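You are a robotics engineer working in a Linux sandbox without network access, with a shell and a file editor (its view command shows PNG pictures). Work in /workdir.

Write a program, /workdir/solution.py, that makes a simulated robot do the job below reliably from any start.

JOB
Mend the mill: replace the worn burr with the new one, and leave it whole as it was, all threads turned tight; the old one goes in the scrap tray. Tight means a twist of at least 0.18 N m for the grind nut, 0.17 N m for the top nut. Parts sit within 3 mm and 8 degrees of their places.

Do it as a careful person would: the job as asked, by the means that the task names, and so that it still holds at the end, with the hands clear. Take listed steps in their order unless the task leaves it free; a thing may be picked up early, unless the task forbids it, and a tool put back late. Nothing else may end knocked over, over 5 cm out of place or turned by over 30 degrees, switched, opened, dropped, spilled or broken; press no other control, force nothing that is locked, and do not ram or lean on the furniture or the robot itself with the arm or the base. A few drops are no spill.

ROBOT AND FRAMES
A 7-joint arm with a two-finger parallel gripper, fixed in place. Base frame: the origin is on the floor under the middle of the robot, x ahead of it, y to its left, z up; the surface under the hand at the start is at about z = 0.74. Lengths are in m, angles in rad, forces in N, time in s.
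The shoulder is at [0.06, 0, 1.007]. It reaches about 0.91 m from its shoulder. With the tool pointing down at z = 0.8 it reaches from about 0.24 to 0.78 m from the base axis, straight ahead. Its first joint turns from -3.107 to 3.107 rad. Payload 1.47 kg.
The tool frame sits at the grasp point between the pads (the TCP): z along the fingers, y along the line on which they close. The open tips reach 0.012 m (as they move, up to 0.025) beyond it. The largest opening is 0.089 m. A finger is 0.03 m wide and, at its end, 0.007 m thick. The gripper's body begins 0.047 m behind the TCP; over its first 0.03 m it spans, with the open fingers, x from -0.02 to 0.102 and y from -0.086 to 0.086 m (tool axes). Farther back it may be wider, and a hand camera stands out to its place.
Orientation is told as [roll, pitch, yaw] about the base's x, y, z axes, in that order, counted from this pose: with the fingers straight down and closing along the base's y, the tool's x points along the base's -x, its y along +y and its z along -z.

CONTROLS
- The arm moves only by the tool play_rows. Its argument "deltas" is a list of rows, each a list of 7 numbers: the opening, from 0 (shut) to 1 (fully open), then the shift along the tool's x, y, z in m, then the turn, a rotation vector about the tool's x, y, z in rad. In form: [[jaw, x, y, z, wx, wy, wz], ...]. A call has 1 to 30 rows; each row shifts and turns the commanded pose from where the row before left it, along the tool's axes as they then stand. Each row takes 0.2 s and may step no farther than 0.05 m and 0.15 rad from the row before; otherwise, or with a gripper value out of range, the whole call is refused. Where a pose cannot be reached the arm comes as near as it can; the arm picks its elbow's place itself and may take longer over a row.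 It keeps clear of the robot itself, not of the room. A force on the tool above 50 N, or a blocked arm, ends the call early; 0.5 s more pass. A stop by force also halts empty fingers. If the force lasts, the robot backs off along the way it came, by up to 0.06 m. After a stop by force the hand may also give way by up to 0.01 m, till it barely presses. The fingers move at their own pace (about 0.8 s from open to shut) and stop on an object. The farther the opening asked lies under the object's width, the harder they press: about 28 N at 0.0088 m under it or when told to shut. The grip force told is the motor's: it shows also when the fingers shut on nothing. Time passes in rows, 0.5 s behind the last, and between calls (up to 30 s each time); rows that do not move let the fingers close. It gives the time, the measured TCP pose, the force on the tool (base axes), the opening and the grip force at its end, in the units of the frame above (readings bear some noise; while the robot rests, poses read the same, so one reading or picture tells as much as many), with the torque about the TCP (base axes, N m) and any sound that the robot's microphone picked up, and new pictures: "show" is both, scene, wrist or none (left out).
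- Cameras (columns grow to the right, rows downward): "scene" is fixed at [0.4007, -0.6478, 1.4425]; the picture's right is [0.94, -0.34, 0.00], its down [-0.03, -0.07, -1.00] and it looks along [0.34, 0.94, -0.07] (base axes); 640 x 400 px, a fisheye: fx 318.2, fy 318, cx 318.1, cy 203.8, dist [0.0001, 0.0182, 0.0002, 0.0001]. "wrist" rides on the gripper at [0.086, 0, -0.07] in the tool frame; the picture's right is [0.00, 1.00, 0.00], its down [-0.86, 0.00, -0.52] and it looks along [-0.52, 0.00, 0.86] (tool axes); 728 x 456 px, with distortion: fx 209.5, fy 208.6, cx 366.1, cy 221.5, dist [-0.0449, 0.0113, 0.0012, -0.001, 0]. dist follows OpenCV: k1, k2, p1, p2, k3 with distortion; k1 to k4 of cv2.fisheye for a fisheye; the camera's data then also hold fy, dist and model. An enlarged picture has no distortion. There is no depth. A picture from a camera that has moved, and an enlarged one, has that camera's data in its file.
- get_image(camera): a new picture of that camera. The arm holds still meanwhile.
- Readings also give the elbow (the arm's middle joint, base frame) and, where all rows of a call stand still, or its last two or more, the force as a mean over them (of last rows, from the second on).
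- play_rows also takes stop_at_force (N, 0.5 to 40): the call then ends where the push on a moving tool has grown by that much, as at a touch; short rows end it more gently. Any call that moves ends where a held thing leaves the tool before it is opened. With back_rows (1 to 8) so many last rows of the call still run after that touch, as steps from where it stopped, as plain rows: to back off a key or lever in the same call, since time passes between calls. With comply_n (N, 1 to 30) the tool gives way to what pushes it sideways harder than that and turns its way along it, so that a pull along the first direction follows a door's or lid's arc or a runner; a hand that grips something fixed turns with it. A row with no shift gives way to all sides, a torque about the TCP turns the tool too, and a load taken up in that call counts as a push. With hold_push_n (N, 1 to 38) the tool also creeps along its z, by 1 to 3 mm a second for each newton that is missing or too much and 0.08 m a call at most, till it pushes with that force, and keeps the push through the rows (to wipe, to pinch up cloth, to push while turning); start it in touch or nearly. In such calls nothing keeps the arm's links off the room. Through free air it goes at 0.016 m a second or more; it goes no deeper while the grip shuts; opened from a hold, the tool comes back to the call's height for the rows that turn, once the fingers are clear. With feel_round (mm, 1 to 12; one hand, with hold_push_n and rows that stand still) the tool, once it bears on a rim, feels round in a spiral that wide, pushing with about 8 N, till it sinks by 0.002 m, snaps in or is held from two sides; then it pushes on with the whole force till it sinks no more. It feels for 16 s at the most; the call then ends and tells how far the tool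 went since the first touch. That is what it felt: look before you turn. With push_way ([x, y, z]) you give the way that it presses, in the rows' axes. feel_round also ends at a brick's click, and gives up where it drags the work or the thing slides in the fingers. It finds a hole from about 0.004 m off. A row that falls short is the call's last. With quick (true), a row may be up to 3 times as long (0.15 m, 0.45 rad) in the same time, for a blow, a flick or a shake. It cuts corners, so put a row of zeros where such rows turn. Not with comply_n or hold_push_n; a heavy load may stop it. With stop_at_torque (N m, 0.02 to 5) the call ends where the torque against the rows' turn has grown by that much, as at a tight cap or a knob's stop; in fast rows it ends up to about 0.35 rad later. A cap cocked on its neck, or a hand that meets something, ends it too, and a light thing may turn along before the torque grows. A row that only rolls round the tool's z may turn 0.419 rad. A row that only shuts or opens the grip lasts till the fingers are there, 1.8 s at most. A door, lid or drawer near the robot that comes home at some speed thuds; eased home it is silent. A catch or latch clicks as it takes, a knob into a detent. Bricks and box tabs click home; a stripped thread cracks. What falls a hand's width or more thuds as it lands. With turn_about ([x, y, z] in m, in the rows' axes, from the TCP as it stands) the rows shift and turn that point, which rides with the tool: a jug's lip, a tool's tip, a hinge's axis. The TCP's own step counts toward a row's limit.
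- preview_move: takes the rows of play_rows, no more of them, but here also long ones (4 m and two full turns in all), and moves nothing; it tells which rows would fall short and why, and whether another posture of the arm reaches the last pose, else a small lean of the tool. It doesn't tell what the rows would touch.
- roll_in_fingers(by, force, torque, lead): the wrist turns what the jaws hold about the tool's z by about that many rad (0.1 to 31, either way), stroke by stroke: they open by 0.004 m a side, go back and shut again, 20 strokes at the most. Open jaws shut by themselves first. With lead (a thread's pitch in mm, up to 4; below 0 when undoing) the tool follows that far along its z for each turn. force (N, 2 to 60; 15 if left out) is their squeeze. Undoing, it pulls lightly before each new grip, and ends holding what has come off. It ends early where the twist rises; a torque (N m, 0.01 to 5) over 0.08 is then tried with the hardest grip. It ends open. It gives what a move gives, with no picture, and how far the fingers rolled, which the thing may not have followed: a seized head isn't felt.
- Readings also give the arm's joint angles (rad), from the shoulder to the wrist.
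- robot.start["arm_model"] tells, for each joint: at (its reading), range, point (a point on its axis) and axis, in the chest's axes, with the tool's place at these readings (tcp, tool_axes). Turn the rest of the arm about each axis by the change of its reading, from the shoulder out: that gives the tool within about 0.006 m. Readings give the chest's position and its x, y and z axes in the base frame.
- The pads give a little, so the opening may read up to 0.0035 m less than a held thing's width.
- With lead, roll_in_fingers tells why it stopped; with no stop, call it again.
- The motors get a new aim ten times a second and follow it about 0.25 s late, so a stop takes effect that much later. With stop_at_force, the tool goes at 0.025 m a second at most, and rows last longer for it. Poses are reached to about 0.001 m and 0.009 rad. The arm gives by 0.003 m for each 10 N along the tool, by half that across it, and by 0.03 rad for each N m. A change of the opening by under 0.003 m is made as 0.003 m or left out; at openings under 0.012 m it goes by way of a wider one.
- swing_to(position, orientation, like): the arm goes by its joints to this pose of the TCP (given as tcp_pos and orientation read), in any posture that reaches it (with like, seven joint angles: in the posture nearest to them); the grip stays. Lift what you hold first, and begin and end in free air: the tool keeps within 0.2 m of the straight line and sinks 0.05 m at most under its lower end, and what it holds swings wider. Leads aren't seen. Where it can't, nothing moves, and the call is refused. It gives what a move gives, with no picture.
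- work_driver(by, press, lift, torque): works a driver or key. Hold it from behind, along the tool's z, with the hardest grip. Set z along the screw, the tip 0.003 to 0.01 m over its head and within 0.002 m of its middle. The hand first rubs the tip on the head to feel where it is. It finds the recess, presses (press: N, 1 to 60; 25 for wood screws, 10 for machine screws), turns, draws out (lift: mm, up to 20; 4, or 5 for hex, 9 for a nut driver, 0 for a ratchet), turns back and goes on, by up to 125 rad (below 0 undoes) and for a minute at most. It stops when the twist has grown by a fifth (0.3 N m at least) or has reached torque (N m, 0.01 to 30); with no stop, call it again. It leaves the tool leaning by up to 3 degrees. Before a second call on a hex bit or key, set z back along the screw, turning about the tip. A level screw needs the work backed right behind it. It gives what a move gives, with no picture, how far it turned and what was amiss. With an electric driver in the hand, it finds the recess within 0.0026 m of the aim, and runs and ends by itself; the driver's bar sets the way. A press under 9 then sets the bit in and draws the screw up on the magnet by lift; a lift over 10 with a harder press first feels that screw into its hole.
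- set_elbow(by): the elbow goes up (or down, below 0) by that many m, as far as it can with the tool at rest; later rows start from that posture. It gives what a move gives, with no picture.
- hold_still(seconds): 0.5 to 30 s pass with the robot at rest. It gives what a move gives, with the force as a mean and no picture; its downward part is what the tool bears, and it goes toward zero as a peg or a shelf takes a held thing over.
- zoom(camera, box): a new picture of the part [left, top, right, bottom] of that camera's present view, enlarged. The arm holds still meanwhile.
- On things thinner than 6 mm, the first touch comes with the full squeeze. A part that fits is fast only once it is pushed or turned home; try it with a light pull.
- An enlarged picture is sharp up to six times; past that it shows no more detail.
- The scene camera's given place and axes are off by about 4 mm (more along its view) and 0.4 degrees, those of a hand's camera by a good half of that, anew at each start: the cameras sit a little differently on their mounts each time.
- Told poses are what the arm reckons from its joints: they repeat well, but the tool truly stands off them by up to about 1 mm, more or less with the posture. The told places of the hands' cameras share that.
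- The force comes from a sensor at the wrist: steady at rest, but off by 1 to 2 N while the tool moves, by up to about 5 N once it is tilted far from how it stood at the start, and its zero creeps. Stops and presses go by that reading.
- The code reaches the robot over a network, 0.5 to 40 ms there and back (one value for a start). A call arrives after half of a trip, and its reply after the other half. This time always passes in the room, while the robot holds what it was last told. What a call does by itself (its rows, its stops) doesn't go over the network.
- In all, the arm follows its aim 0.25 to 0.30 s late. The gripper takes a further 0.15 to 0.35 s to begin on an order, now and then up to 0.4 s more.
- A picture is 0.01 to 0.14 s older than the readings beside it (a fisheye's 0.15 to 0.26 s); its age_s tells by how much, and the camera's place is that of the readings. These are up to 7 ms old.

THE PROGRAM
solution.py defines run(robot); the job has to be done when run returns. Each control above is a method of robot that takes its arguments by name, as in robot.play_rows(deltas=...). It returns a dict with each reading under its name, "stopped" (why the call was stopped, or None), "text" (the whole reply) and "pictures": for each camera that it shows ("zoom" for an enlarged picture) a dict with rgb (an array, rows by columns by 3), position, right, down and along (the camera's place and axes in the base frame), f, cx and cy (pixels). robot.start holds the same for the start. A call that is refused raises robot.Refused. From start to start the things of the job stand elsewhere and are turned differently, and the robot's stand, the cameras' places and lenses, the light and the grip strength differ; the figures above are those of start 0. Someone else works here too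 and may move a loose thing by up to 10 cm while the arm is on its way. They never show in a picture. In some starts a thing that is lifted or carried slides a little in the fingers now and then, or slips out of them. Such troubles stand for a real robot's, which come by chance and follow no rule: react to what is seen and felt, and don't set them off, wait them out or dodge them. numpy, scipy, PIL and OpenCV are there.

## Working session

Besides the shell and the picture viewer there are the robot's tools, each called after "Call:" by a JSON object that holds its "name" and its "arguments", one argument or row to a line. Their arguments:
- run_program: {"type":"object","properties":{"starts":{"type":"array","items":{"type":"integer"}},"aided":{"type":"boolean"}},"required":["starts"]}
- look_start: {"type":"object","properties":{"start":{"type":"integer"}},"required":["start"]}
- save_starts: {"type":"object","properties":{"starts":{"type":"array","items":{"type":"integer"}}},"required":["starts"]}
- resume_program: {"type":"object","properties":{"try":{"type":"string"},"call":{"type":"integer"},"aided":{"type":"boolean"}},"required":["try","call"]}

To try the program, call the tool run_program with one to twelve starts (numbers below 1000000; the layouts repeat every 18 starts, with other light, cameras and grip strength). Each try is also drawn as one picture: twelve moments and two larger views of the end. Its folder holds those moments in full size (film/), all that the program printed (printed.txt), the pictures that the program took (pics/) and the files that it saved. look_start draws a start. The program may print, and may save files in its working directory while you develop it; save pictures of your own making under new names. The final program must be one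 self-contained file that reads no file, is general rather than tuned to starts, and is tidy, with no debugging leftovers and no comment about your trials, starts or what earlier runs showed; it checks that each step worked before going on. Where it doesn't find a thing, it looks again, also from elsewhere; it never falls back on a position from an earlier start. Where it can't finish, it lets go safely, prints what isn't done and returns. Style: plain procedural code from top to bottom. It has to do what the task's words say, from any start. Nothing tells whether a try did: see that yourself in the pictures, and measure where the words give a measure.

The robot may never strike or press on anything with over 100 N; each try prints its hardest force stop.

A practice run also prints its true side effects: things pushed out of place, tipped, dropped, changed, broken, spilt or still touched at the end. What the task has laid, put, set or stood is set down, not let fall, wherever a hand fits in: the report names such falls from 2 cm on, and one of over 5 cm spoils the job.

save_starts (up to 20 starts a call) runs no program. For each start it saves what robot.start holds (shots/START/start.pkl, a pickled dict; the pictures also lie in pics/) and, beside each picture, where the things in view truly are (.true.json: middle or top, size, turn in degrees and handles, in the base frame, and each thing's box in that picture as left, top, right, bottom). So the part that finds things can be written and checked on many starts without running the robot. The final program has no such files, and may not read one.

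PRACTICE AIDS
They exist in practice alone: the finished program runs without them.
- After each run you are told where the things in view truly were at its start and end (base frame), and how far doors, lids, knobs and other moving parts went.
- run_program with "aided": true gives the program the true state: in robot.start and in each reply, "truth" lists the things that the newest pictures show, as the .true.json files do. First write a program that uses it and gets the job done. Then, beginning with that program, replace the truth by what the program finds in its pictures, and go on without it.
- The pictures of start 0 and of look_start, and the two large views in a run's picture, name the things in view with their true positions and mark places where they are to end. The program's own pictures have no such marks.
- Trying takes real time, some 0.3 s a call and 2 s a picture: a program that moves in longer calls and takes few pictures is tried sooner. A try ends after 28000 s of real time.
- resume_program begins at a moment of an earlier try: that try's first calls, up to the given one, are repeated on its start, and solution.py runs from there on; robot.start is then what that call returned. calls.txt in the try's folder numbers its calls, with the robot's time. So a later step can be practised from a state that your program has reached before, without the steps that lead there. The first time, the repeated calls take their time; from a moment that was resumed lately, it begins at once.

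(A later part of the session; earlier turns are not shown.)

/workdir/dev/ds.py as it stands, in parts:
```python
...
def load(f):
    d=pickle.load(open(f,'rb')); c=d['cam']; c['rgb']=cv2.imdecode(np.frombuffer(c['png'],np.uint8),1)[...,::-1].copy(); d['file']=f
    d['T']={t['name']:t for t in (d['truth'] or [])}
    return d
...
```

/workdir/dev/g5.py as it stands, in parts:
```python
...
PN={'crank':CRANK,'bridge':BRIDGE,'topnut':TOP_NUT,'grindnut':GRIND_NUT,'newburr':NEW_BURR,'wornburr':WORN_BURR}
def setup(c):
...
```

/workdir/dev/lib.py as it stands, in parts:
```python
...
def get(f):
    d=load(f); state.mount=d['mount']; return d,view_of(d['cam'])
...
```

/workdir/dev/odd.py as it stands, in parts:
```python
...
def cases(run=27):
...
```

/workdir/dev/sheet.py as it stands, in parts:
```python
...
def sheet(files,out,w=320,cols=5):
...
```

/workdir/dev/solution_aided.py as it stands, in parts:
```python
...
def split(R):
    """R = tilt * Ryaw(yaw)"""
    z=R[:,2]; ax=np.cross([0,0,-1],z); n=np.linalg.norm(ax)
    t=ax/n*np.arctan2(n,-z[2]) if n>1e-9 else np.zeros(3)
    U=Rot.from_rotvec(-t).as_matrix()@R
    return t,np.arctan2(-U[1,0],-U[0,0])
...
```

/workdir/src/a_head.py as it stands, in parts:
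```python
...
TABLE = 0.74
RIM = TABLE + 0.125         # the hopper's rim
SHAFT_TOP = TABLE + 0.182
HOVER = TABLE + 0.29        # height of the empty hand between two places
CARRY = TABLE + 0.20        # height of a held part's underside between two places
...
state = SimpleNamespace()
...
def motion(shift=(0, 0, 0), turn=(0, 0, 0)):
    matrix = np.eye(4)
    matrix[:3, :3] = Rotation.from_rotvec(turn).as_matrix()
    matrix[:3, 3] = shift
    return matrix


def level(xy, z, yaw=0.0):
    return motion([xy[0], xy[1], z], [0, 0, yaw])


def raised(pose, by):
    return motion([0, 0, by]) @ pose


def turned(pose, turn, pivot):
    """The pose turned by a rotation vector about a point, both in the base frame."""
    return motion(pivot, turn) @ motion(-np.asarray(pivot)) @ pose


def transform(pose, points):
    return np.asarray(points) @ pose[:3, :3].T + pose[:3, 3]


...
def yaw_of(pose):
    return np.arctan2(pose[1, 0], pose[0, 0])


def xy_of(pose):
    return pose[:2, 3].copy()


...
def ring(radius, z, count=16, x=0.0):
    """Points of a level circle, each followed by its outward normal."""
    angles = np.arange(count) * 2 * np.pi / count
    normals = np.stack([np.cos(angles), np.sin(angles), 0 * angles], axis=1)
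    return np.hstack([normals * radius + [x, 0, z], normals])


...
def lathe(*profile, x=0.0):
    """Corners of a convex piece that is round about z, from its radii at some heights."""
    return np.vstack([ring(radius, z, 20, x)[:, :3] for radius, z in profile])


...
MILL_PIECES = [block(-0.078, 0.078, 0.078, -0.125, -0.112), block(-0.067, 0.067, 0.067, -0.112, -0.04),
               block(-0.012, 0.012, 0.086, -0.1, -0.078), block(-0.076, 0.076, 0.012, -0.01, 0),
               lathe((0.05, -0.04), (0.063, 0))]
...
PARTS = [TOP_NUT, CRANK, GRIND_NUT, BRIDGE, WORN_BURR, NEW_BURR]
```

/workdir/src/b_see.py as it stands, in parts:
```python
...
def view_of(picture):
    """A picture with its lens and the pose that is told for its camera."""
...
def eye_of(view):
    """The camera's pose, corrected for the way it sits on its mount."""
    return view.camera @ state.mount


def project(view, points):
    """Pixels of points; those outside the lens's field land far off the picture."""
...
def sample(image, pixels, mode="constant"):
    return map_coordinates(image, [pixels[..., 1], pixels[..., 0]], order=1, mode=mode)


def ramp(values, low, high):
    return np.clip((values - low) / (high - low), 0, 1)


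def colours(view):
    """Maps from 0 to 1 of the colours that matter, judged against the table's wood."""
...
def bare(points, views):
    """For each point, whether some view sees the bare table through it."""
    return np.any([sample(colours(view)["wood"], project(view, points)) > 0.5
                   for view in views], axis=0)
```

```bash
cd /workdir/src; cat names.py z_dev.py x_drop.py; cd ../dev; cat lib.py ds.py odd.py g5.py; ls ../runs
```

```text
_LOUD='find_mill study_mill search_table search_shaft pick_up park take_off grip_on_shaft unscrew put_on run_down start_thread tighten refit scrap point_crank handle withdraw'
_QUIET='match sight mill_in_place calibrate crank_angle crank_error free_spot choose_grip comes_free lift_off feel_down close_on seated'


# ======== development harness (not part of the final program)
import pickle, time, functools
_D=SimpleNamespace(n=0,depth=0,T={},calls=0,tag='')
def _f(x):
    if isinstance(x,SimpleNamespace): return getattr(x,'name','view')
    if isinstance(x,np.ndarray) and x.shape==(4,4):
        up=x if x[2,2]>0 else x@DOWN
        return f'<{x[0,3]:.4f},{x[1,3]:.4f},{x[2,3]:.4f} y{np.degrees(yaw_of(up)):.1f} t{np.degrees(np.arccos(min(1,up[2,2]))):.1f}>'
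    if isinstance(x,np.ndarray): return str(np.round(x,4).tolist()) if x.size<5 else '..'
    if isinstance(x,tuple): return '('+','.join(_f(y) for y in x)+')'
    if isinstance(x,list): return '..'
    if isinstance(x,(float,np.floating)): return f'{x:.4g}'
    return getattr(x,'__name__',str(x))
def _log(*a):
    with open('log.txt','a') as f: print(f"{state.reading['time']:6.1f} c{_D.calls:<4d}"+' '*_D.depth,*a,file=f)
def _truth(name):
    t=_D.T.get({'crank':'mill crank','bridge':'bearing bridge','scrap tray':'mill scrap','mill':'hand coffee mill'}.get(name,name))
    if not t: return ''
    c=np.array(t.get('centre',t.get('top')))
    if name=='crank': c[:2]-=0.044*heading(np.radians(t['yaw']))
    return f" truth {np.round(c[:2],4).tolist()} z{t.get('foot_top_z',[0])[0]} y{t['yaw']} t{t.get('tilt')} (v{t['n']})"
def _wrap(name,quiet):
    fn=globals()[name]
    @functools.wraps(fn)
    def g(*a,**k):
        args=','.join(_f(x) for x in a)
        if not quiet: _log('>',name,args); _D.tag=name+'_'+(getattr(a[0],'name','').replace(' ','') if a else '')
        _D.depth+=1; _D.sup=[]
        try: r=fn(*a,**k)
        except Exception as e:
            _D.depth-=1; _log('!',name,repr(e)); raise
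        _D.depth-=1
        if quiet:
            extra=''
            if name=='sight': extra=f' sup {max(_D.sup):.2f} v{_D.n}'+_truth(a[0].name); args=a[0].name
            if name=='mill_in_place': extra=f' {_f(state.mill)} sup {np.round(_D.sup,2)} v{_D.n}'+_truth('mill')
            if name=='measure_mill_yaw': extra=' '+_f(state.mill)
            if name=='measure_grip': extra=' grip '+_f(inv(grip_of(a[0]))@state.grip if False else state.grip)
            if name=='match': args=a[1][0][0]+f' v{_D.n}'
            if name=='crank_angle': extra=f' deg {np.degrees((r or 0)+yaw_of(state.mill)):.1f} sup {np.round(_D.sup,2)} v{_D.n}'+_truth('crank')
            if name=='calibrate': extra=f' {state.mount[:3,3].round(4)} {Rotation.from_matrix(state.mount[:3,:3]).as_rotvec().round(4)}'
            if name=='comes_free': extra=f" F {state.reading['force']}"
            _log('=',name,args,'->',_f(r)+extra)
        elif r is False: _log('<',name,'FALSE')
        return r
    globals()[name]=g
_fit=fit
def fit(*a,**k):
    r=_fit(*a,**k); _D.sup.append(r[1]); return r
class _Robot:
    def __init__(s,r): s.r=r; s.start=r.start; s.Refused=r.Refused
    def __getattr__(s,name):
        def call(**k):
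            try: r=getattr(s.r,name)(**k)
            except s.r.Refused as e: _log('REFUSED',name,str(e)[:200]); raise
            _D.calls+=1
            for key,c in (r.get('pictures') or {}).items():
                _D.n+=1; c=dict(c); c['png']=cv2.imencode('.png',c.pop('rgb')[...,::-1])[1].tobytes()
                for t in r.get('truth') or []: _D.T[t['name']]={**t,'n':_D.n}
                pickle.dump(dict(tag=_D.tag,cam=c,truth=r.get('truth'),p=state.reading['tcp_pos'],o=state.reading['orientation'],gap=state.reading['finger_gap'],mount=state.mount,mill=getattr(state,'mill',None)),open(f'v{_D.n:03d}_{_D.tag}.pkl','wb'))
            if 'tcp_pos' in r and name!='hold_still':
                heard=[l for l in r['text'].split('\n') if 'heard' in l or 'reach' in l]
                opts={a:b for a,b in k.items() if a.startswith('stop')}
                with open('moves.txt','a') as f: print(f"{r['time']:6.1f} c{_D.calls} {_D.tag} {name} n{len(k.get('deltas',[]))} {opts} p{r['tcp_pos']} o{r['orientation']} F{r['force']} T{r['torque']} gap{r['finger_gap']} q{r['joint angles']} {(r['stopped'] or '')[:60]} {heard}",file=f)
                if heard or (r['stopped'] and not opts): _log('NOTE',r['stopped'],heard,r['tcp_pos'])
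            return r
        return call
for _n in _LOUD.split(): _wrap(_n,False)
for _n in _QUIET.split(): _wrap(_n,True)
_run=run
def run(robot):
    state.reading=robot.start
    try: (globals().get('_experiment') or _run)(_Robot(robot)); _D.tag='end'; look()
    except Exception as e:
        import traceback; _log(traceback.format_exc()); print('EXC',repr(e))
        try:
            state.robot.hold_still(seconds=2); state.held=None
            move(raised(state.aim,max(0,HOVER-state.aim[2,3])),FULL_OPENING); _D.tag='end'; look()
        except Exception as e: pass
    _log('END',*[n+_truth(n) for n in ('mill','crank','top nut','grind nut','bridge','new burr','worn burr','scrap tray')])

import os, json
_N={'crank':'mill crank','bridge':'bearing bridge'}
def _tr(part): return _D.T.get(_N.get(part.name,part.name))
def _drop(part,xy,h,rng,tag):
    """carry to xy at height h and lose it there while moving"""
    yaw=yaw_of(state.aim@state.grip)
    if not part.symmetry: yaw+=azimuth(xy)-lean_and_yaw(state.aim)[1]
    v=heading(rng.uniform(0,6.28))*0.02*rng.choice([0.3,1,1])
    carry(xy-4*v,yaw)
    pose=turned(level(xy-4*v,TABLE+h,yaw),[*rng.normal(0,0.12,2),0],[*(xy-4*v),TABLE+h])
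    move(within_reach(pose@inv(state.grip),pose[:3,3]),step=0.02)
    state.held=None
    play([motion([*(v*k),0])@state.aim for k in range(1,8)],part.width+0.012)
    if state.opening: play([state.aim],part.width+0.012)
    note(state.robot.hold_still(seconds=2))
    _D.T.pop(_N.get(part.name,part.name),None)
    _D.tag='after'
    hover(xy,azimuth(xy),height=HOVER+0.05); look()
    t=_tr(part)
    if t is None:
        hover(xy,azimuth(xy)+2,height=HOVER+0.1); look(); t=_tr(part)
    _log('DROP',tag,part.name,f'h{h}',np.round(xy,3),json.dumps(t))
    if t is None: return False
    c=np.array(t['centre']); p=c[:2]-(0.044*heading(np.radians(t['yaw'])) if part is CRANK else 0)
    part.pose=level(p,TABLE,np.radians(t['yaw']))
    if (t.get('tilt') or 0)<8 and t['foot_top_z'][0]<TABLE+0.003: return True
    _D.tag='odd_'+part.name.replace(' ','')
    d=np.clip(norm(c[:2]-SHOULDER[:2]),0.3,0.66); at=SHOULDER[:2]+d*heading(azimuth(c[:2]))
    for side in (-2.1,0,2.1):
        hover(at,azimuth(at)+side); look(); zoom(motion(c),ring(0.07 if part.symmetry else 0.02,0),0.02)
    return False
def _experiment(robot):
    n=int(os.getcwd().split('start')[-1]); rng=np.random.default_rng(n)
    state.robot, state.reading = robot, robot.start
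    state.aim, state.opening, state.held = measured(), FULL_OPENING, None
    state.mount, state.surveys = np.eye(4), []
    state.lens = view_of(robot.start["pictures"]["wrist"])
    state.lens.camera = inv(measured()) @ state.lens.camera
    assert find_mill() and study_mill()
    search_table(NEW_BURR)
    k=n%12
    order=[TOP_NUT,CRANK,GRIND_NUT,BRIDGE,WORN_BURR]
    def over_mill(part):
        xy=xy_of(state.mill)+heading(azimuth(xy_of(state.mill))+np.pi+rng.uniform(-1.2,1.2))*rng.uniform(0.01,0.06)
        _drop(part,xy,0.2,rng,'mill'); return True
    def on_table(part):
        part.ok=_drop(part,free_spot(part),rng.choice([0.08,0.2,0.2]),rng,'table'); return True
    if k<5:
        for p in order[:k]: handle(p,park)
        handle(order[k],over_mill)
        for p in order[:k][::-1]+([NEW_BURR] if k==4 else []): handle(p,over_mill)
        return
    for p in order: handle(p,on_table)
    NEW_BURR.ok=True
    for r in range(4):
        for p in order+[NEW_BURR]:
            if p.ok and state.reading['time']<1250:
                try: handle(p,on_table)
                except Failed as e: p.ok=False; _log('FAILED',e)
    if NEW_BURR.ok: handle(NEW_BURR,over_mill)
import sys,time,re; sys.path.insert(0,'/workdir/dev')
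from ds import *
exec(open('/workdir/src/a_head.py').read()+open('/workdir/src/b_see.py').read()+open('/workdir/src/b_stray.py').read())
np.set_printoptions(precision=2,suppress=True,linewidth=180)
state.mount=np.eye(4)
def sn(f): return int(f.split('/')[-2].split('start')[1])
def get(f):
    d=load(f); state.mount=d['mount']; return d,view_of(d['cam'])
def vf(run,start,n): return glob.glob(f'/workdir/runs/{run:03d}_start{start}/v{n:03d}_*.pkl')[0]
def tpose(t):
    c=np.array(t['centre'][:2]); a=np.radians(t['yaw'])
    if 'crank' in t['name']: c=c-0.044*heading(a)
    return level(c,t['foot_top_z'][0],a)
def hand(d): 
    H=np.eye(4); H[:3,:3]=Rotation.from_euler('xyz',d['o']).as_matrix(); H[:3,3]=d['p']; return H@np.diag([-1.,1,-1,1])
def draw(view,pose,edges,col=(0,255,0),im=None):
    im=np.clip(view.rgb,0,255).astype(np.uint8).copy() if im is None else im
    for p in project(view,transform(pose,edges[:,:3])): cv2.circle(im,(int(p[0]*16),int(p[1]*16)),16,col,-1,cv2.LINE_AA,4)
    return im
import pickle,glob,cv2,numpy as np,os
def load(f):
    d=pickle.load(open(f,'rb')); c=d['cam']; c['rgb']=cv2.imdecode(np.frombuffer(c['png'],np.uint8),1)[...,::-1].copy(); d['file']=f
    d['T']={t['name']:t for t in (d['truth'] or [])}
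    return d
def files(tag,run='*',start='*'):
    return sorted(glob.glob(f'/workdir/runs/{run}_start{start}/v[0-9][0-9][0-9]_{tag}.pkl'))
def sheet(ims,out,cols,w=None,labels=None):
    o=[]
    for k,im in enumerate(ims):
        im=np.ascontiguousarray(im[...,::-1] if im.ndim==3 else cv2.cvtColor(im,cv2.COLOR_GRAY2BGR))
        if w: im=cv2.resize(im,(w,int(im.shape[0]*w/im.shape[1])),interpolation=cv2.INTER_AREA)
        if labels: cv2.putText(im,labels[k],(3,12),0,0.45,(0,255,255),1)
        o.append(im)
    H=max(i.shape[0] for i in o);W=max(i.shape[1] for i in o); rows=(len(o)+cols-1)//cols
    s=np.zeros((rows*H,cols*W,3),np.uint8)
    for k,i in enumerate(o): s[k//cols*H:k//cols*H+i.shape[0],k%cols*W:k%cols*W+i.shape[1]]=i
    cv2.imwrite(out,s)
def lab(f): return f.split('/')[-2][4:]+' '+f.split('/')[-1][:-4]
from lib import *
NM={'crank':'mill crank','bridge':'bearing bridge','topnut':'top nut','grindnut':'grind nut','newburr':'new burr','wornburr':'worn burr'}
def cases(run=27):
    out=[]
    for d in sorted(glob.glob(f'/workdir/runs/{run:03d}_start*')):
        fs=sorted(glob.glob(d+'/v*_odd_*.pkl'))
        for i in range(0,len(fs)-5,6):
            g=fs[i:i+6]; name=g[0].split('_odd_')[1][:-4]
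            t=[x for f in g for x in (load(f)['truth'] or []) if x['name']==NM[name]]
            out.append(dict(files=g,name=name,truth=t[0] if t else None,start=sn(g[0])))
    return out
if __name__=='__main__':
    cs=cases(); 
    for sel,fn in ((lambda c:c['name'] in('crank','bridge') and c['truth']['centre'][2]<0.8,'/tmp/a.png'),(lambda c:c['truth']['centre'][2]>0.8,'/tmp/b.png')):
        rows=[]; seen=set()
        for c in cs:
            if not c['truth'] or not sel(c): continue
            key=(c['name'],c['truth']['tilt'],c['start'] if c['truth']['centre'][2]>0.8 else 0)
            if key in seen: continue
            seen.add(key); ims=[]
            for f in c['files'][1::2]:
                im=load(f)['cam']['rgb']; h,w=im.shape[:2]
                if c['truth']['centre'][2]>0.8: im=cv2.resize(im,(260,165),interpolation=cv2.INTER_AREA)
                else: im=cv2.resize(im,(460,290),interpolation=cv2.INTER_AREA)
                ims.append(im)
            r=np.hstack(ims).copy(); cv2.putText(r,str(key),(3,14),0,0.5,(255,255,0),1); rows.append(r)
        if fn=='/tmp/b.png':
            if len(rows)%2: rows.append(rows[0]*0)
            rows=[np.hstack(rows[i:i+2]) for i in range(0,len(rows),2)]
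        cv2.imwrite(fn,np.vstack(rows)[...,::-1])
    for c in cs: print(c['start'],c['truth'])
from odd import *
from g4 import outline
PN={'crank':CRANK,'bridge':BRIDGE,'topnut':TOP_NUT,'grindnut':GRIND_NUT,'newburr':NEW_BURR,'wornburr':WORN_BURR}
def setup(c):
    T={}
    for f in sorted(glob.glob(os.path.dirname(c['files'][0])+'/v*.pkl')):
        if f>c['files'][-1]: break
        if f>=c['files'][0][:-len(c['files'][0].split('/')[-1])]+'v%03d'%(int(c['files'][0].split('/')[-1][1:4])-8):
            T.update({t['name']:t for t in pickle.load(open(f,'rb'))['truth'] or []})
    vs=[get(f)[1] for f in c['files'][1::2]]; state.mill=get(c['files'][0])[0]['mill']
    for n,p in PN.items():
        t=T.get(NM[n]); p.pose=motion([5,5,0])
        if t:
            p.pose=level(t['centre'],t['centre'][2],np.radians(t['yaw']))@motion(-middle_of(p))
    return vs
if __name__=='__main__':
    ims=[];L=[]; rng=np.random.default_rng(0)
    for c in cases():
        if not c['truth'] or (len(sys.argv)>1 and c['name'] not in sys.argv[1:]): continue
        vs=setup(c); p=PN[c['name']]; t=c['truth']; ce=np.array(t['centre']); t0=time.time()
        pose,q=find_attitude(vs,p,ce[:2]+rng.normal(0,0.004,2),TABLE if ce[2]<0.8 else RIM-0.024)
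        print(f"{c['start']:2d} {c['name']:9s} tilt {t['tilt']:3d} est {np.degrees(np.arccos(pose[2,2])):5.0f} yaw {t['yaw']:5.0f} {np.degrees(yaw_of(pose)):5.0f} err {(transform(pose,middle_of(p))-ce)*1000} low {1000*(corners_of(p,pose)[:,2].min()-TABLE):.1f} q {q:.2f} {time.time()-t0:.0f}s",flush=True)
        v=vs[1]; im=outline(v,pose,p.body,v.rgb.clip(0,255).astype(np.uint8).copy()); h=110 if not p.symmetry else 190; ims.append(cv2.resize(im[228-h:228+h,364-h:364+h],(220,220),interpolation=cv2.INTER_AREA)); L.append(f"{c['start']} {c['name']}")
    sheet(ims,'/tmp/c.png',7,None,L)
002_start0
003_start0
004_start0
005_start0
006_start0
007_start0
007_start1
007_start2
007_start3
008_start0
009_start0
010_start0
011_start0
012_start0
013_start0
014_start0
015_start0
016_start0
017_start0
017_start1
017_start10
017_start15
017_start16
017_start2
017_start3
017_start4
017_start5
017_start6
017_start7
017_start8
018_start0
019_start0
019_start1
019_start2
019_start3
020_start1
020_start10
020_start11
020_start12
020_start15
020_start16
020_start4
020_start5
020_start6
020_start7
020_start8
020_start9
021_start0
021_start2
021_start3
021_start4
021_start5
021_start6
022_start0
022_start2
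022_start3
022_start4
022_start5
022_start6
022_start7
022_start8
023_start0
023_start2
023_start22
023_start3
023_start4
023_start5
023_start6
023_start7
024_start0
024_start3
024_start4
024_start6
024_start7
025_start0
025_start10
025_start3
025_start4
025_start6
025_start7
026_start100
026_start101
026_start102
026_start103
026_start104
026_start105
026_start106
026_start107
026_start108
026_start109
026_start110
026_start111
027_start0
027_start1
027_start10
027_start11
027_start2
027_start3
027_start4
027_start5
027_start6
027_start7
027_start8
027_start9
```

```bash
cd /workdir; diff <(sed -n '/putting parts on the shaft/,/^def tighten/p' dev/final_v1.py) <(sed -n '/putting parts on the shaft/,/^def tighten/p' src/d_job.py); ls runs/026* | head -30; nproc; free -g
```

```text
2a3,21
> def feel_down(yaw, landing):
>     """Lower the held part over the shaft; where it catches, try again a little to each side.
> 
>     Returns whether it got down to the height of landing.
>     """
>     place, probe = on_axis(SHAFT_TOP + 0.003, yaw), 0
>     while probe < len(PROBES):
>         xy = xy_of(place) + state.aim[:2, :2] @ PROBES[probe]
>         move(level(xy, place[2, 3], yaw) @ inv(state.grip))
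>         move(level(xy, landing - 0.004, yaw) @ inv(state.grip), step=0.0012, stop_at_force=4)
>         reached = (measured() @ state.grip)[2, 3]
>         if reached < landing + 0.002:
>             return True
>         probe += 1
>         if reached < place[2, 3] - 0.006:
>             place, probe = level(xy, reached + 0.003, yaw), 0
>     return False
> 
> 
4c23
<     """Lower the held part over the shaft, down to its seat or to the start of its thread.
---
>     """Bring the held part onto the shaft, down to its seat or to the start of its thread.
8,9c27
<     landing = part.seat + part.thread
<     for _ in range(6):
---
>     for _ in range(3):
16c34
<         if not mill_in_place() or not measure_grip():
---
>         if not mill_in_place():
18,26c36,38
<         move(on_axis(SHAFT_TOP + 0.004, yaw) @ inv(state.grip))
<         for _ in range(4):
<             before = state.aim[2, 3]
<             move(on_axis(landing - 0.005, yaw) @ inv(state.grip),
<                  step=0.003 if part.thread else 0.005, stop_at_force=4)
<             arrived = (measured() @ state.grip)[2, 3] < landing + 0.002
<             if arrived or before - state.aim[2, 3] < 0.001:
<                 break
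<         if arrived and measure_grip() and abs(part.pose[2, 3] - landing) < 0.0025:
---
>         measure_grip()
>         if feel_down(yaw, part.seat + part.thread):
>             part.pose = measured() @ state.grip
runs/026_start100:
calls.txt
film
film.png
pics
printed.txt
solution.py

runs/026_start101:
calls.txt
film
film.png
pics
printed.txt
solution.py

runs/026_start102:
calls.txt
film
film.png
pics
printed.txt
solution.py

runs/026_start103:
calls.txt
film
film.png
pics
printed.txt
2
               total        used        free      shared  buff/cache   available
Mem:               3           0           3           0           0           3
Swap:              0           0           0
```

```bash
cd /workdir; python dev/odd.py | cut -c1-230; python - <<'E'
import json,glob
for f in sorted(glob.glob('/workdir/shots/*/pics/*scene*.true.json'))[:18:3]:
    d=json.load(open(f)); d=d if isinstance(d,list) else d.get('things',d)
    print(f.split('/')[3],[(t['name'],[round(x,2) for x in t.get('centre',t.get('top'))],t.get('size')) for t in d if not any(k in t['name'] for k in('nut','crank','bridge','worn'))])
E
```

```text
0 {'name': 'top nut', 'centre': [0.605, -0.179, 0.85], 'size': [0.025, 0.025, 0.019], 'yaw': -39.0, 'tilt': 0, 'foot_top_z': [0.841, 0.86]}
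1 {'name': 'mill crank', 'centre': [0.45, 0.0, 0.754], 'size': [0.11, 0.026, 0.036], 'yaw': -61.0, 'tilt': 74, 'foot_top_z': [0.734, 0.774]}
1 {'name': 'top nut', 'centre': [0.668, 0.025, 0.85], 'size': [0.025, 0.025, 0.019], 'yaw': -2.0, 'tilt': 0, 'foot_top_z': [0.841, 0.86]}
10 {'name': 'top nut', 'centre': [0.457, -0.306, 0.749], 'size': [0.025, 0.025, 0.019], 'yaw': 41.0, 'tilt': 180, 'foot_top_z': [0.74, 0.759]}
10 {'name': 'mill crank', 'centre': [0.228, -0.436, 0.754], 'size': [0.11, 0.026, 0.036], 'yaw': -153.0, 'tilt': 74, 'foot_top_z': [0.734, 0.774]}
10 {'name': 'new burr', 'centre': [0.551, -0.075, 0.754], 'size': [0.034, 0.034, 0.034], 'yaw': -9.0, 'tilt': 102, 'foot_top_z': [0.734, 0.774]}
11 {'name': 'mill crank', 'centre': [0.486, -0.111, 0.754], 'size': [0.11, 0.026, 0.036], 'yaw': -61.0, 'tilt': 74, 'foot_top_z': [0.734, 0.774]}
11 {'name': 'grind nut', 'centre': [0.488, 0.17, 0.746], 'size': [0.036, 0.036, 0.012], 'yaw': 61.0, 'tilt': 180, 'foot_top_z': [0.74, 0.752]}
11 {'name': 'top nut', 'centre': [0.417, 0.025, 0.749], 'size': [0.025, 0.025, 0.019], 'yaw': -109.0, 'tilt': 180, 'foot_top_z': [0.74, 0.759]}
11 {'name': 'new burr', 'centre': [0.339, -0.317, 0.754], 'size': [0.034, 0.034, 0.034], 'yaw': -47.0, 'tilt': 102, 'foot_top_z': [0.727, 0.781]}
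2 {'name': 'mill crank', 'centre': [0.839, -0.176, 0.748], 'size': [0.11, 0.026, 0.036], 'yaw': 130.0, 'tilt': 165, 'foot_top_z': [0.716, 0.78]}
2 {'name': 'top nut', 'centre': [0.702, 0.171, 0.749], 'size': [0.025, 0.025, 0.019], 'yaw': 27.0, 'tilt': 180, 'foot_top_z': [0.74, 0.759]}
3 {'name': 'grind nut', 'centre': [0.656, 0.041, 0.859], 'size': [0.036, 0.036, 0.012], 'yaw': -84.0, 'tilt': 131, 'foot_top_z': [0.836, 0.881]}
3 {'name': 'mill crank', 'centre': [0.847, 0.043, 0.748], 'size': [0.11, 0.026, 0.036], 'yaw': -121.0, 'tilt': 165, 'foot_top_z': [0.716, 0.78]}
3 {'name': 'top nut', 'centre': [0.631, 0.051, 0.853], 'size': [0.025, 0.025, 0.019], 'yaw': 71.0, 'tilt': 126, 'foot_top_z': [0.834, 0.872]}
4 {'name': 'bearing bridge', 'centre': [0.661, 0.075, 0.874], 'size': [0.15, 0.022, 0.018], 'yaw': -89.0, 'tilt': 0, 'foot_top_z': [0.865, 0.883]}
4 {'name': 'grind nut', 'centre': [0.633, 0.26, 0.746], 'size': [0.036, 0.036, 0.012], 'yaw': 154.0, 'tilt': 180, 'foot_top_z': [0.74, 0.752]}
5 {'name': 'mill crank', 'centre': [0.508, -0.066, 0.754], 'size': [0.11, 0.026, 0.036], 'yaw': -12.0, 'tilt': 74, 'foot_top_z': [0.734, 0.774]}
5 {'name': 'top nut', 'centre': [0.339, -0.025, 0.753], 'size': [0.025, 0.025, 0.019], 'yaw': -79.0, 'tilt': 90, 'foot_top_z': [0.739, 0.766]}
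5 {'name': 'new burr', 'centre': [0.516, 0.147, 0.754], 'size': [0.034, 0.034, 0.034], 'yaw': 63.0, 'tilt': 102, 'foot_top_z': [0.732, 0.776]}
6 {'name': 'bearing bridge', 'centre': [0.641, 0.337, 0.754], 'size': [0.15, 0.022, 0.018], 'yaw': -96.0, 'tilt': 60, 'foot_top_z': [0.74, 0.768]}
6 {'name': 'worn burr', 'centre': [0.506, -0.36, 0.754], 'size': [0.034, 0.034, 0.034], 'yaw': 78.0, 'tilt': 102, 'foot_top_z': [0.727, 0.781]}
6 {'name': 'top nut', 'centre': [0.48, -0.201, 0.749], 'size': [0.025, 0.025, 0.019], 'yaw': -169.0, 'tilt': 180, 'foot_top_z': [0.74, 0.759]}
6 {'name': 'mill crank', 'centre': [0.291, 0.035, 0.754], 'size': [0.11, 0.026, 0.036], 'yaw': -30.0, 'tilt': 74, 'foot_top_z': [0.734, 0.774]}
6 {'name': 'grind nut', 'centre': [0.437, 0.187, 0.746], 'size': [0.036, 0.036, 0.012], 'yaw': 46.0, 'tilt': 180, 'foot_top_z': [0.74, 0.752]}
6 {'name': 'new burr', 'centre': [0.614, -0.006, 0.854], 'size': [0.034, 0.034, 0.034], 'yaw': 155.0, 'tilt': 106, 'foot_top_z': [0.832, 0.875]}
7 {'name': 'mill crank', 'centre': [0.356, -0.132, 0.754], 'size': [0.11, 0.026, 0.036], 'yaw': -112.0, 'tilt': 74, 'foot_top_z': [0.734, 0.774]}
7 {'name': 'top nut', 'centre': [0.405, 0.071, 0.749], 'size': [0.025, 0.025, 0.019], 'yaw': -125.0, 'tilt': 180, 'foot_top_z': [0.74, 0.759]}
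7 {'name': 'new burr', 'centre': [0.539, -0.019, 0.754], 'size': [0.034, 0.034, 0.034], 'yaw': -152.0, 'tilt': 102, 'foot_top_z': [0.729, 0.779]}
7 {'name': 'bearing bridge', 'centre': [0.585, 0.21, 0.751], 'size': [0.15, 0.022, 0.018], 'yaw': -107.0, 'tilt': 90, 'foot_top_z': [0.74, 0.762]}
8 {'name': 'mill crank', 'centre': [0.484, -0.088, 0.752], 'size': [0.11, 0.026, 0.036], 'yaw': -50.0, 'tilt': 90, 'foot_top_z': [0.738, 0.766]}
8 {'name': 'top nut', 'centre': [0.373, -0.004, 0.749], 'size': [0.025, 0.025, 0.019], 'yaw': 108.0, 'tilt': 180, 'foot_top_z': [0.74, 0.759]}
8 {'name': 'new burr', 'centre': [0.421, 0.211, 0.754], 'size': [0.034, 0.034, 0.034], 'yaw': 23.0, 'tilt': 102, 'foot_top_z': [0.731, 0.777]}
8 {'name': 'grind nut', 'centre': [0.311, -0.168, 0.746], 'size': [0.036, 0.036, 0.012], 'yaw': -130.0, 'tilt': 180, 'foot_top_z': [0.74, 0.752]}
9 {'name': 'mill crank', 'centre': [0.28, 0.072, 0.754], 'size': [0.11, 0.026, 0.036], 'yaw': -49.0, 'tilt': 74, 'foot_top_z': [0.734, 0.774]}
9 {'name': 'worn burr', 'centre': [0.65, 0.365, 0.754], 'size': [0.034, 0.034, 0.034], 'yaw': 41.0, 'tilt': 102, 'foot_top_z': [0.733, 0.775]}
9 {'name': 'new burr', 'centre': [0.616, 0.016, 0.858], 'size': [0.034, 0.034, 0.034], 'yaw': 114.0, 'tilt': 0, 'foot_top_z': [0.841, 0.875]}
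0 [('new burr', [0.68, -0.03, 0.76], [0.034, 0.034, 0.034]), ('mill scrap', [0.67, -0.43, 0.74], [0.104, 0.084]), ('hand coffee mill', [0.64, -0.17, 0.83], [0.156, 0.156, 0.182])]
11 [('new burr', [0.61, 0.1, 0.76], [0.034, 0.034, 0.034]), ('mill scrap', [0.71, -0.28, 0.74], [0.104, 0.084])]
14 [('new burr', [0.57, 0.23, 0.76], [0.034, 0.034, 0.034]), ('mill scrap', [0.71, -0.18, 0.74], [0.104, 0.084])]
17 [('new burr', [0.56, 0.22, 0.76], [0.034, 0.034, 0.034]), ('mill scrap', [0.67, -0.23, 0.74], [0.104, 0.084])]
4 [('new burr', [0.51, 0.2, 0.76], [0.034, 0.034, 0.034]), ('mill scrap', [0.71, -0.18, 0.74], [0.104, 0.084])]
7 [('new burr', [0.78, 0.0, 0.76], [0.034, 0.034, 0.034]), ('mill scrap', [0.67, -0.23, 0.74], [0.104, 0.084])]
```

View /tmp/b.png

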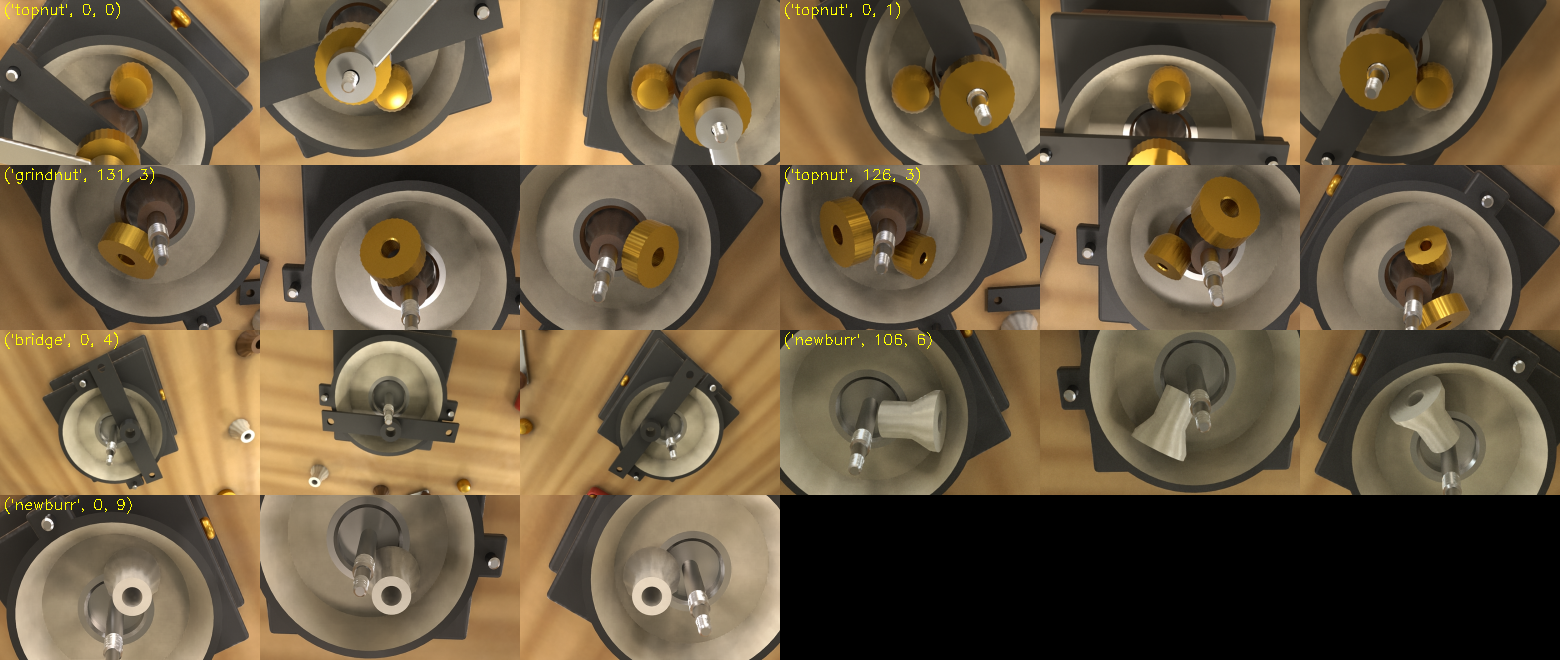

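```bash
cd /workdir/src; cp -r /workdir/src /workdir/dev/src_027
cat > b_stray.py <<'E'


# ---------------------------------------------------------------- seeing a part that lies anyhow

def pieces_of(thing):
    return [piece for pieces in thing.body.values() for piece in pieces]


def corners_of(thing, pose):
    return transform(pose, np.vstack(pieces_of(thing)))


def middle_of(thing):
    corners = corners_of(thing, np.eye(4))
    return (corners.min(axis=0) + corners.max(axis=0)) / 2


def resting(thing, pose, z):
    """The pose, raised or lowered till the thing's lowest point is at height z."""
    return raised(pose, z - corners_of(thing, pose)[:, 2].min())


def silhouette(view, pose, pieces):
    mask = np.zeros(view.rgb.shape[:2], np.uint8)
    for corners in pieces:
        pixels = 16 * project(view, transform(pose, corners))
        cv2.fillConvexPoly(mask, cv2.convexHull(pixels.astype(np.int32)), 1, shift=4)
    return mask


def clues(view, part, shrink=1):
    """A view with maps of how far each pixel speaks for a colour of the part, or for an edge.

    Where another thing may show that colour, a pixel speaks neither for nor against it.
    """
    hidden = silhouette(view, state.mill, MILL_PIECES)
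    hopper = silhouette(view, state.mill, [lathe((0.056, 0))])
    for other in PARTS:
        if other is not part:
            covered = silhouette(view, other.pose, pieces_of(other))
            hidden, hopper = hidden | covered, hopper & (1 - covered)
    maps = {}
    for colour in part.body:
        unclear = hidden if colour == "grey" else hidden - hopper
        maps[colour] = (colours(view)[colour] - 0.4) * (1 - cv2.dilate(unclear, np.ones((5, 5))))
    size = (view.rgb.shape[1] // shrink, view.rgb.shape[0] // shrink)
    maps = {name: cv2.resize(image, size, interpolation=cv2.INTER_AREA)
            for name, image in {**maps, "edge": np.log(view.rgb + 12)}.items()}
    maps["edge"] = ramp(norm(np.gradient(maps["edge"], axis=(0, 1)), axis=(0, 3)), 0.03, 0.16) - 0.3
    scale = np.divide(size, view.rgb.shape[1::-1])
    return SimpleNamespace(camera=view.camera, dist=view.dist, focal=view.focal * scale,
                           centre=(view.centre + 0.5) * scale - 0.5, colours=maps, rgb=maps["edge"])


def blurred(view):
    maps = {name: cv2.GaussianBlur(image, (0, 0), 4) for name, image in view.colours.items()}
    return SimpleNamespace(**{**vars(view), "colours": maps})


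def patches(views, part, spot):
    """Places near spot with a patch of the part's colours of about its size, the nearest first."""
    axis = np.arange(-0.3, 0.3, 0.003)
    places = np.stack(np.meshgrid(axis, axis), axis=-1) + spot
    in_hopper = norm(places - xy_of(state.mill), axis=-1) < 0.06
    ground = np.dstack([places, np.where(in_hopper, HOPPER_FLOOR, TABLE)])
    table = cv2.dilate(bare(ground, state.surveys).astype(np.uint8), np.ones((13, 13)))
    shown = sum(sample(np.max([view.colours[colour] for colour in part.body], axis=0),
                       project(view, ground + [0, 0, 0.01]))
                for view in (clues(view, part) for view in views)) > 0.3
    shown &= in_hopper | (cv2.erode(table, np.ones((15, 15))) > 0)
    _, _, stats, middles = cv2.connectedComponentsWithStats(
        cv2.dilate(shown.astype(np.uint8), np.ones((3, 3))))
    found = [spot + axis[0] + 0.003 * middle for middle, area in zip(middles, stats[:, 4])
             if 0.5 < area * 0.003 ** 2 / np.prod(np.ptp(corners_of(part, np.eye(4)), axis=0)[:2]) < 5]
    return sorted(found, key=lambda place: norm(place - spot))


def agreement(views, part, pose):
    """How well the pixels that the part would cover, and its edges, speak for it."""
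    total = 0.0
    for view in views:
        covered = 0
        for colour, pieces in part.body.items():
            mask = silhouette(view, pose, pieces)
            total += view.colours[colour][mask > covered].sum()
            covered |= mask
        outline = covered > cv2.erode(covered, cv2.getStructuringElement(cv2.MORPH_CROSS, (3, 3)))
        from_above = transform(inv(pose), eye_of(view)[:3, 3])[2] > 0
        face = transform(pose, (part.edges if from_above else ring(part.bore, 0, 24))[:, :3])
        edge = view.colours["edge"]
        total += 2 * edge[outline].sum() + 100 * sample(edge, project(view, face)).mean()
    return total


def fit_body(views, part, start, rounds):
    """Shift and turn a pose till the part agrees best with the views."""
    pivot = transform(start, middle_of(part))

    def moved(change):
        return motion(0.005 * change[:3]) @ turned(start, 0.25 * change[3:], pivot)

    found = minimize(lambda change: -agreement(views, part, moved(change)), np.zeros(6),
                     method="Nelder-Mead",
                     options=dict(maxfev=rounds, initial_simplex=np.eye(7, 6) - 1 / 7))
    return moved(found.x)


def find_attitude(views, part, spots, floor):
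    """The pose of a part that lies anyhow near one of the spots, and how well it stands out."""
    views = [clues(view, part, 3) for view in views]
    soft = [blurred(view) for view in views]
    attitudes = [motion(turn=[0, 0, yaw]) @ motion(turn=[roll, 0, 0]) @ motion(-middle_of(part))
                 for roll in (np.arange(6) * np.pi / 3 if part.symmetry else np.arange(5) * np.pi / 4)
                 for yaw in np.arange(24 if part.symmetry or 0 < roll < np.pi else 1) * np.pi / 12]
    poses = [level(spot, 0) @ resting(part, attitude, floor) for spot in spots for attitude in attitudes]
    for stage, keep, rounds in ((soft, 24, 80), (views, 8, 200), (views, 4, 300)):
        poses.sort(key=lambda pose: -agreement(stage, part, pose))
        poses = [fit_body(stage, part, pose, rounds) for pose in poses[:keep]]
    pose = max(poses, key=lambda pose: agreement(views, part, pose))
    area = sum(silhouette(view, pose, pieces_of(part)).sum() for view in views)
    return pose, agreement(views, part, pose) / (area + 100)
E
python - <<'E'
import re
s=open('a_head.py').read()
s=s.replace("SHAFT_TOP = TABLE + 0.182\n","HOPPER_FLOOR = TABLE + 0.101\nSHAFT_TOP = TABLE + 0.182\n")
open('a_head.py','w').write(s)
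E
cd ../dev; cat g4.py | head -20; cat > g6.py <<'E'
from g5 import *
def surveys(c):
    S=[]
    for f in sorted(glob.glob(os.path.dirname(c['files'][0])+'/v*.pkl')):
        if f>c['files'][-1]: break
        if f not in CACHE:
            d=pickle.load(open(f,'rb')); CACHE[f]=None
            if d['cam'].get('dist') is not None:
                v=view_of(load(f)['cam']); CACHE[f]=SimpleNamespace(**{**vars(v),'rgb':None,'colours':{'wood':colours(v)['wood']}})
        if CACHE[f]: S.append(CACHE[f])
    return S
CACHE={}
if __name__=='__main__':
    ims=[];L=[]; last=None
    for c in cases():
        if not c['truth'] or (len(sys.argv)>1 and c['name'] not in sys.argv[1:]): continue
        if c['start']!=last: CACHE.clear(); last=c['start']
        vs=setup(c); p=PN[c['name']]; t=c['truth']; ce=np.array(t['centre']); state.surveys=surveys(c); t0=time.time()
        wide=[get(f)[1] for f in c['files'][0::2]]
        ps=patches(wide,p,ce[:2]); txt=[np.round((q-ce[:2])*1000).astype(int).tolist() for q in ps]
        if ps and norm(ps[0]-ce[:2])<0.04: spots,floor=ps[:1],TABLE if ce[2]<0.8 else HOPPER_FLOOR
        else: spots,floor=xy_of(state.mill)+ring(0.027,0,12)[:,:2],RIM if p.symmetry else HOPPER_FLOOR
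        pose,q=find_attitude(vs,p,spots,floor)
        print(f"{c['start']:2d} {c['name']:9s} tilt {t['tilt']:3d} est {np.degrees(np.arccos(pose[2,2])):5.0f} yaw {t['yaw']:5.0f} {np.degrees(yaw_of(pose)):5.0f} err {np.round((transform(pose,middle_of(p))-ce)*1000,1)} low {1000*(corners_of(p,pose)[:,2].min()-TABLE):.1f} q {q:.2f} {time.time()-t0:.0f}s",txt,flush=True)
        v=vs[1]; im=outline(v,pose,p.body,v.rgb.clip(0,255).astype(np.uint8).copy()); h=110 if not p.symmetry else 190; ims.append(cv2.resize(im[228-h:228+h,364-h:364+h],(200,200),interpolation=cv2.INTER_AREA)); L.append(f"{c['start']} {c['name']}")
    sheet(ims,'/tmp/c.png',8,None,L)
E
python g6.py
```

```text
from odd import *
# overlay the body models on true upright poses in close pictures
def outline(v,pose,body,im):
    for ps in body.values():
        for c in ps:
            h=cv2.convexHull((16*project(v,transform(pose,c))).astype(np.int32)); cv2.polylines(im,[h],True,(0,255,0),1,cv2.LINE_AA,4)
    return im
if __name__=='__main__':
    ims=[]
    cs=cases()
    for c in cs:
        if (c['start'],c['name']) in((2,'topnut'),(4,'bridge')):
          for f in c['files'][:6:2][:2 if c['name']=='bridge' else 3]:
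            d,v=get(f); m=d['mill']; im=outline(v,m,MILL_BODY,v.rgb.clip(0,255).astype(np.uint8).copy())
            p=project(v,m[:3,3]-[0,0,0.05]).astype(int); x=np.clip(p[0]-130,0,468); y=np.clip(p[1]-100,0,256); ims.append(cv2.resize(im[y:y+200,x:x+260],(520,400),interpolation=cv2.INTER_CUBIC))
    d,v=get(files('find_mill_','027',5)[1]); im=v.rgb.clip(0,255).astype(np.uint8).copy()
    m=get(files('search_table_newburr','027',5)[0])[0]['mill']; outline(v,m,MILL_BODY,im); ims.append(cv2.resize(im,(520,326)))
    sheet(ims,'/tmp/c.png',3)
 0 topnut    tilt   0 est     2 yaw   -39    -5 err [-0.1 -0.5  0.8] low 100.9 q 0.53 2s [[-1, -1], [-40, 9], [0, -44]]
 1 crank     tilt  74 est    94 yaw   -61   -62 err [ 1.5  1.1 -1.7] low -1.5 q 0.49 3s [[12, -9], [193, -199], [256, 243]]
 1 topnut    tilt   0 est     1 yaw    -2     0 err [-0.3  2.1  1. ] low 101.3 q 0.57 2s [[-1, 2], [22, -28], [23, 40]]
10 topnut    tilt 180 est   174 yaw    41    20 err [ 0.7 -1.3  1.5] low 0.7 q 0.69 2s [[1, -1]]
10 crank     tilt  74 est    97 yaw  -153  -155 err [ 0.9 -2.2 -5.2] low -4.9 q 0.53 3s [[-11, -14], [85, -240]]
10 newburr   tilt 102 est   102 yaw    -9   166 err [-0.4 -0.3 -0.5] low -0.2 q 0.58 3s [[-2, -1], [278, 279], [283, -285]]
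11 crank     tilt  74 est    82 yaw   -61   -61 err [-0.2 -1.4 -2.3] low -1.9 q 0.49 3s [[0, -17], [222, -153]]
11 grindnut  tilt 180 est   178 yaw    61   -22 err [ 0.1 -1.2 -0. ] low -0.5 q 0.66 2s [[0, -1]]
11 topnut    tilt 180 est   172 yaw  -109     3 err [-0.6 -1.5  1.5] low 0.7 q 0.67 2s [[0, 0]]
11 newburr   tilt 102 est   101 yaw   -47   -38 err [-0.8 -0.4 -0.4] low -0.2 q 0.57 3s [[-1, 1]]
 2 crank     tilt 165 est   167 yaw   130   130 err [ 2.1 -0.  -2.2] low -3.3 q 0.62 3s [[2, 3], [-184, -5], [-3, 278]]
 2 topnut    tilt 180 est   177 yaw    27   147 err [ 0.7  0.4 -0. ] low -0.6 q 0.65 2s [[2, 2]]
 3 grindnut  tilt 131 est   131 yaw   -84   -51 err [-0.5 -0.5  0. ] low 101.5 q 0.48 2s [[3, 1], [22, 39]]
 3 crank     tilt 165 est   165 yaw  -121  -120 err [-1.2 -0.   0.1] low -0.4 q 0.58 3s [[2, -5], [-169, -236]]
 3 topnut    tilt 126 est    20 yaw    71   161 err [-0.7  0.7  3.6] low 103.4 q 0.45 2s [[-2, 3], [16, 42]]
 4 bridge    tilt   0 est     1 yaw   -89   -88 err [-0.3 -0.2  0.4] low 125.1 q 0.18 3s [[228, 239]]
 4 grindnut  tilt 180 est   179 yaw   154   -39 err [-0.3  0.3  1. ] low 0.9 q 0.66 2s [[0, 0]]
 5 crank     tilt  74 est    84 yaw   -12   -14 err [-1.5 -0.3 -4.6] low -4.0 q 0.51 3s [[15, 3], [145, -143]]
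 5 topnut    tilt  90 est    90 yaw   -79    99 err [-1.1  0.3  0.2] low 0.8 q 0.72 2s [[-2, 0]]
 5 newburr   tilt 102 est   103 yaw    63    60 err [-0.4 -0.6 -1.3] low -1.2 q 0.67 3s [[-2, 0]]
 6 bridge    tilt  60 est     9 yaw   -96    -6 err [  34.2 -358.8  117.9] low 113.4 q 0.00 2s []
 6 wornburr  tilt 102 est   102 yaw    78    66 err [0.5 0.1 0.2] low 0.3 q 0.56 3s [[0, 0]]
 6 topnut    tilt 180 est   176 yaw  -169   -56 err [0.5 1.  2.2] low 1.6 q 0.68 2s [[1, 0]]
 6 crank     tilt  74 est    77 yaw   -30   -30 err [ 0.3 -0.6 -2.7] low -2.2 q 0.56 3s [[17, -1]]
 6 grindnut  tilt 180 est   179 yaw    46    21 err [0.5 0.2 0.6] low 0.2 q 0.66 2s [[0, 0]]
 6 newburr   tilt 106 est   107 yaw   155    62 err [0.6 0.4 0.7] low 99.6 q 0.11 3s []
 7 crank     tilt  74 est    85 yaw  -112  -111 err [-1.5 -2.  -7.6] low -7.4 q 0.58 3s [[-13, -10], [-161, -210], [263, -84], [-278, -194]]
 7 topnut    tilt 180 est   177 yaw  -125   -21 err [-1.1 -0.7  0.6] low -0.0 q 0.68 2s [[-1, -1]]
 7 newburr   tilt 102 est   102 yaw  -152    35 err [-0.8 -1.  -2.2] low -1.9 q 0.69 3s [[-4, 0], [-197, -98]]
 7 bridge    tilt  90 est    91 yaw  -107    74 err [-0.3 -1.6 -1.8] low -2.7 q 0.60 3s [[-5, -1]]
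 8 crank     tilt  90 est    14 yaw   -50    23 err [126.6  98.  135.7] low 119.2 q 0.14 2s [[175, -115], [-292, 50], [-292, -76], [-292, -219]]
 8 topnut    tilt 180 est   174 yaw   108     5 err [ 0.3 -0.6  2.5] low 1.8 q 0.61 2s [[1, 0], [152, -141]]
 8 newburr   tilt 102 est   102 yaw    23  -103 err [-0.3 -0.8  0.8] low 1.1 q 0.61 3s [[0, -1], [292, 72]]
 8 grindnut  tilt 180 est   179 yaw  -130     9 err [ 0.2 -0.7  1.2] low 1.0 q 0.67 2s [[1, 0]]
 9 crank     tilt  74 est    81 yaw   -49   -50 err [1.6 2.2 0.8] low -0.7 q 0.50 3s [[12, -4]]
 9 wornburr  tilt 102 est   102 yaw    41   121 err [ 1.7  0.6 -2.4] low -2.0 q 0.53 3s [[0, -1], [196, -131]]
 9 newburr   tilt   0 est   117 yaw   114   -75 err [ 15.   15.2 -13.1] low 87.9 q 0.04 3s []
```

```bash
cd /workdir/dev; cat > g7.py <<'E'
from g6 import *
ims=[]
for c in cases():
    if (c['start'],c['name']) not in ((8,'crank'),(6,'bridge'),(7,'crank')): continue
    CACHE.clear(); setup(c); part=PN[c['name']]; state.surveys=surveys(c); spot=np.array(c['truth']['centre'][:2])
    views=[get(f)[1] for f in c['files'][0::2]]
    axis = np.arange(-0.3, 0.3, 0.003)
    places = np.stack(np.meshgrid(axis, axis), axis=-1) + spot
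    in_hopper = norm(places - xy_of(state.mill), axis=-1) < 0.06
    ground = np.dstack([places, np.where(in_hopper, HOPPER_FLOOR, TABLE)])
    table = cv2.dilate(bare(ground, state.surveys).astype(np.uint8), np.ones((13, 13)))
    s = sum(sample(np.max([view.colours[colour] for colour in part.body], axis=0), project(view, ground + [0, 0, 0.01])) for view in (clues(view, part) for view in views))
    rgb=np.mean([np.dstack([sample(v.rgb[...,k],project(v,ground+[0,0,0.01])) for k in range(3)]) for v in views],axis=0)
    m=cv2.erode(table,np.ones((15,15)))
    o=np.dstack([np.clip(s*100+100,0,255),(s>0.3)*255,m*120])
    ims+=[cv2.resize(x.astype(np.uint8),(400,400),interpolation=cv2.INTER_NEAREST) for x in (rgb,o)]+[cv2.resize(get(c['files'][3])[0]['cam']['rgb'],(640,400))]
sheet(ims,'/tmp/c.png',3)
E
python g7.py
```

```text
(no output)
```

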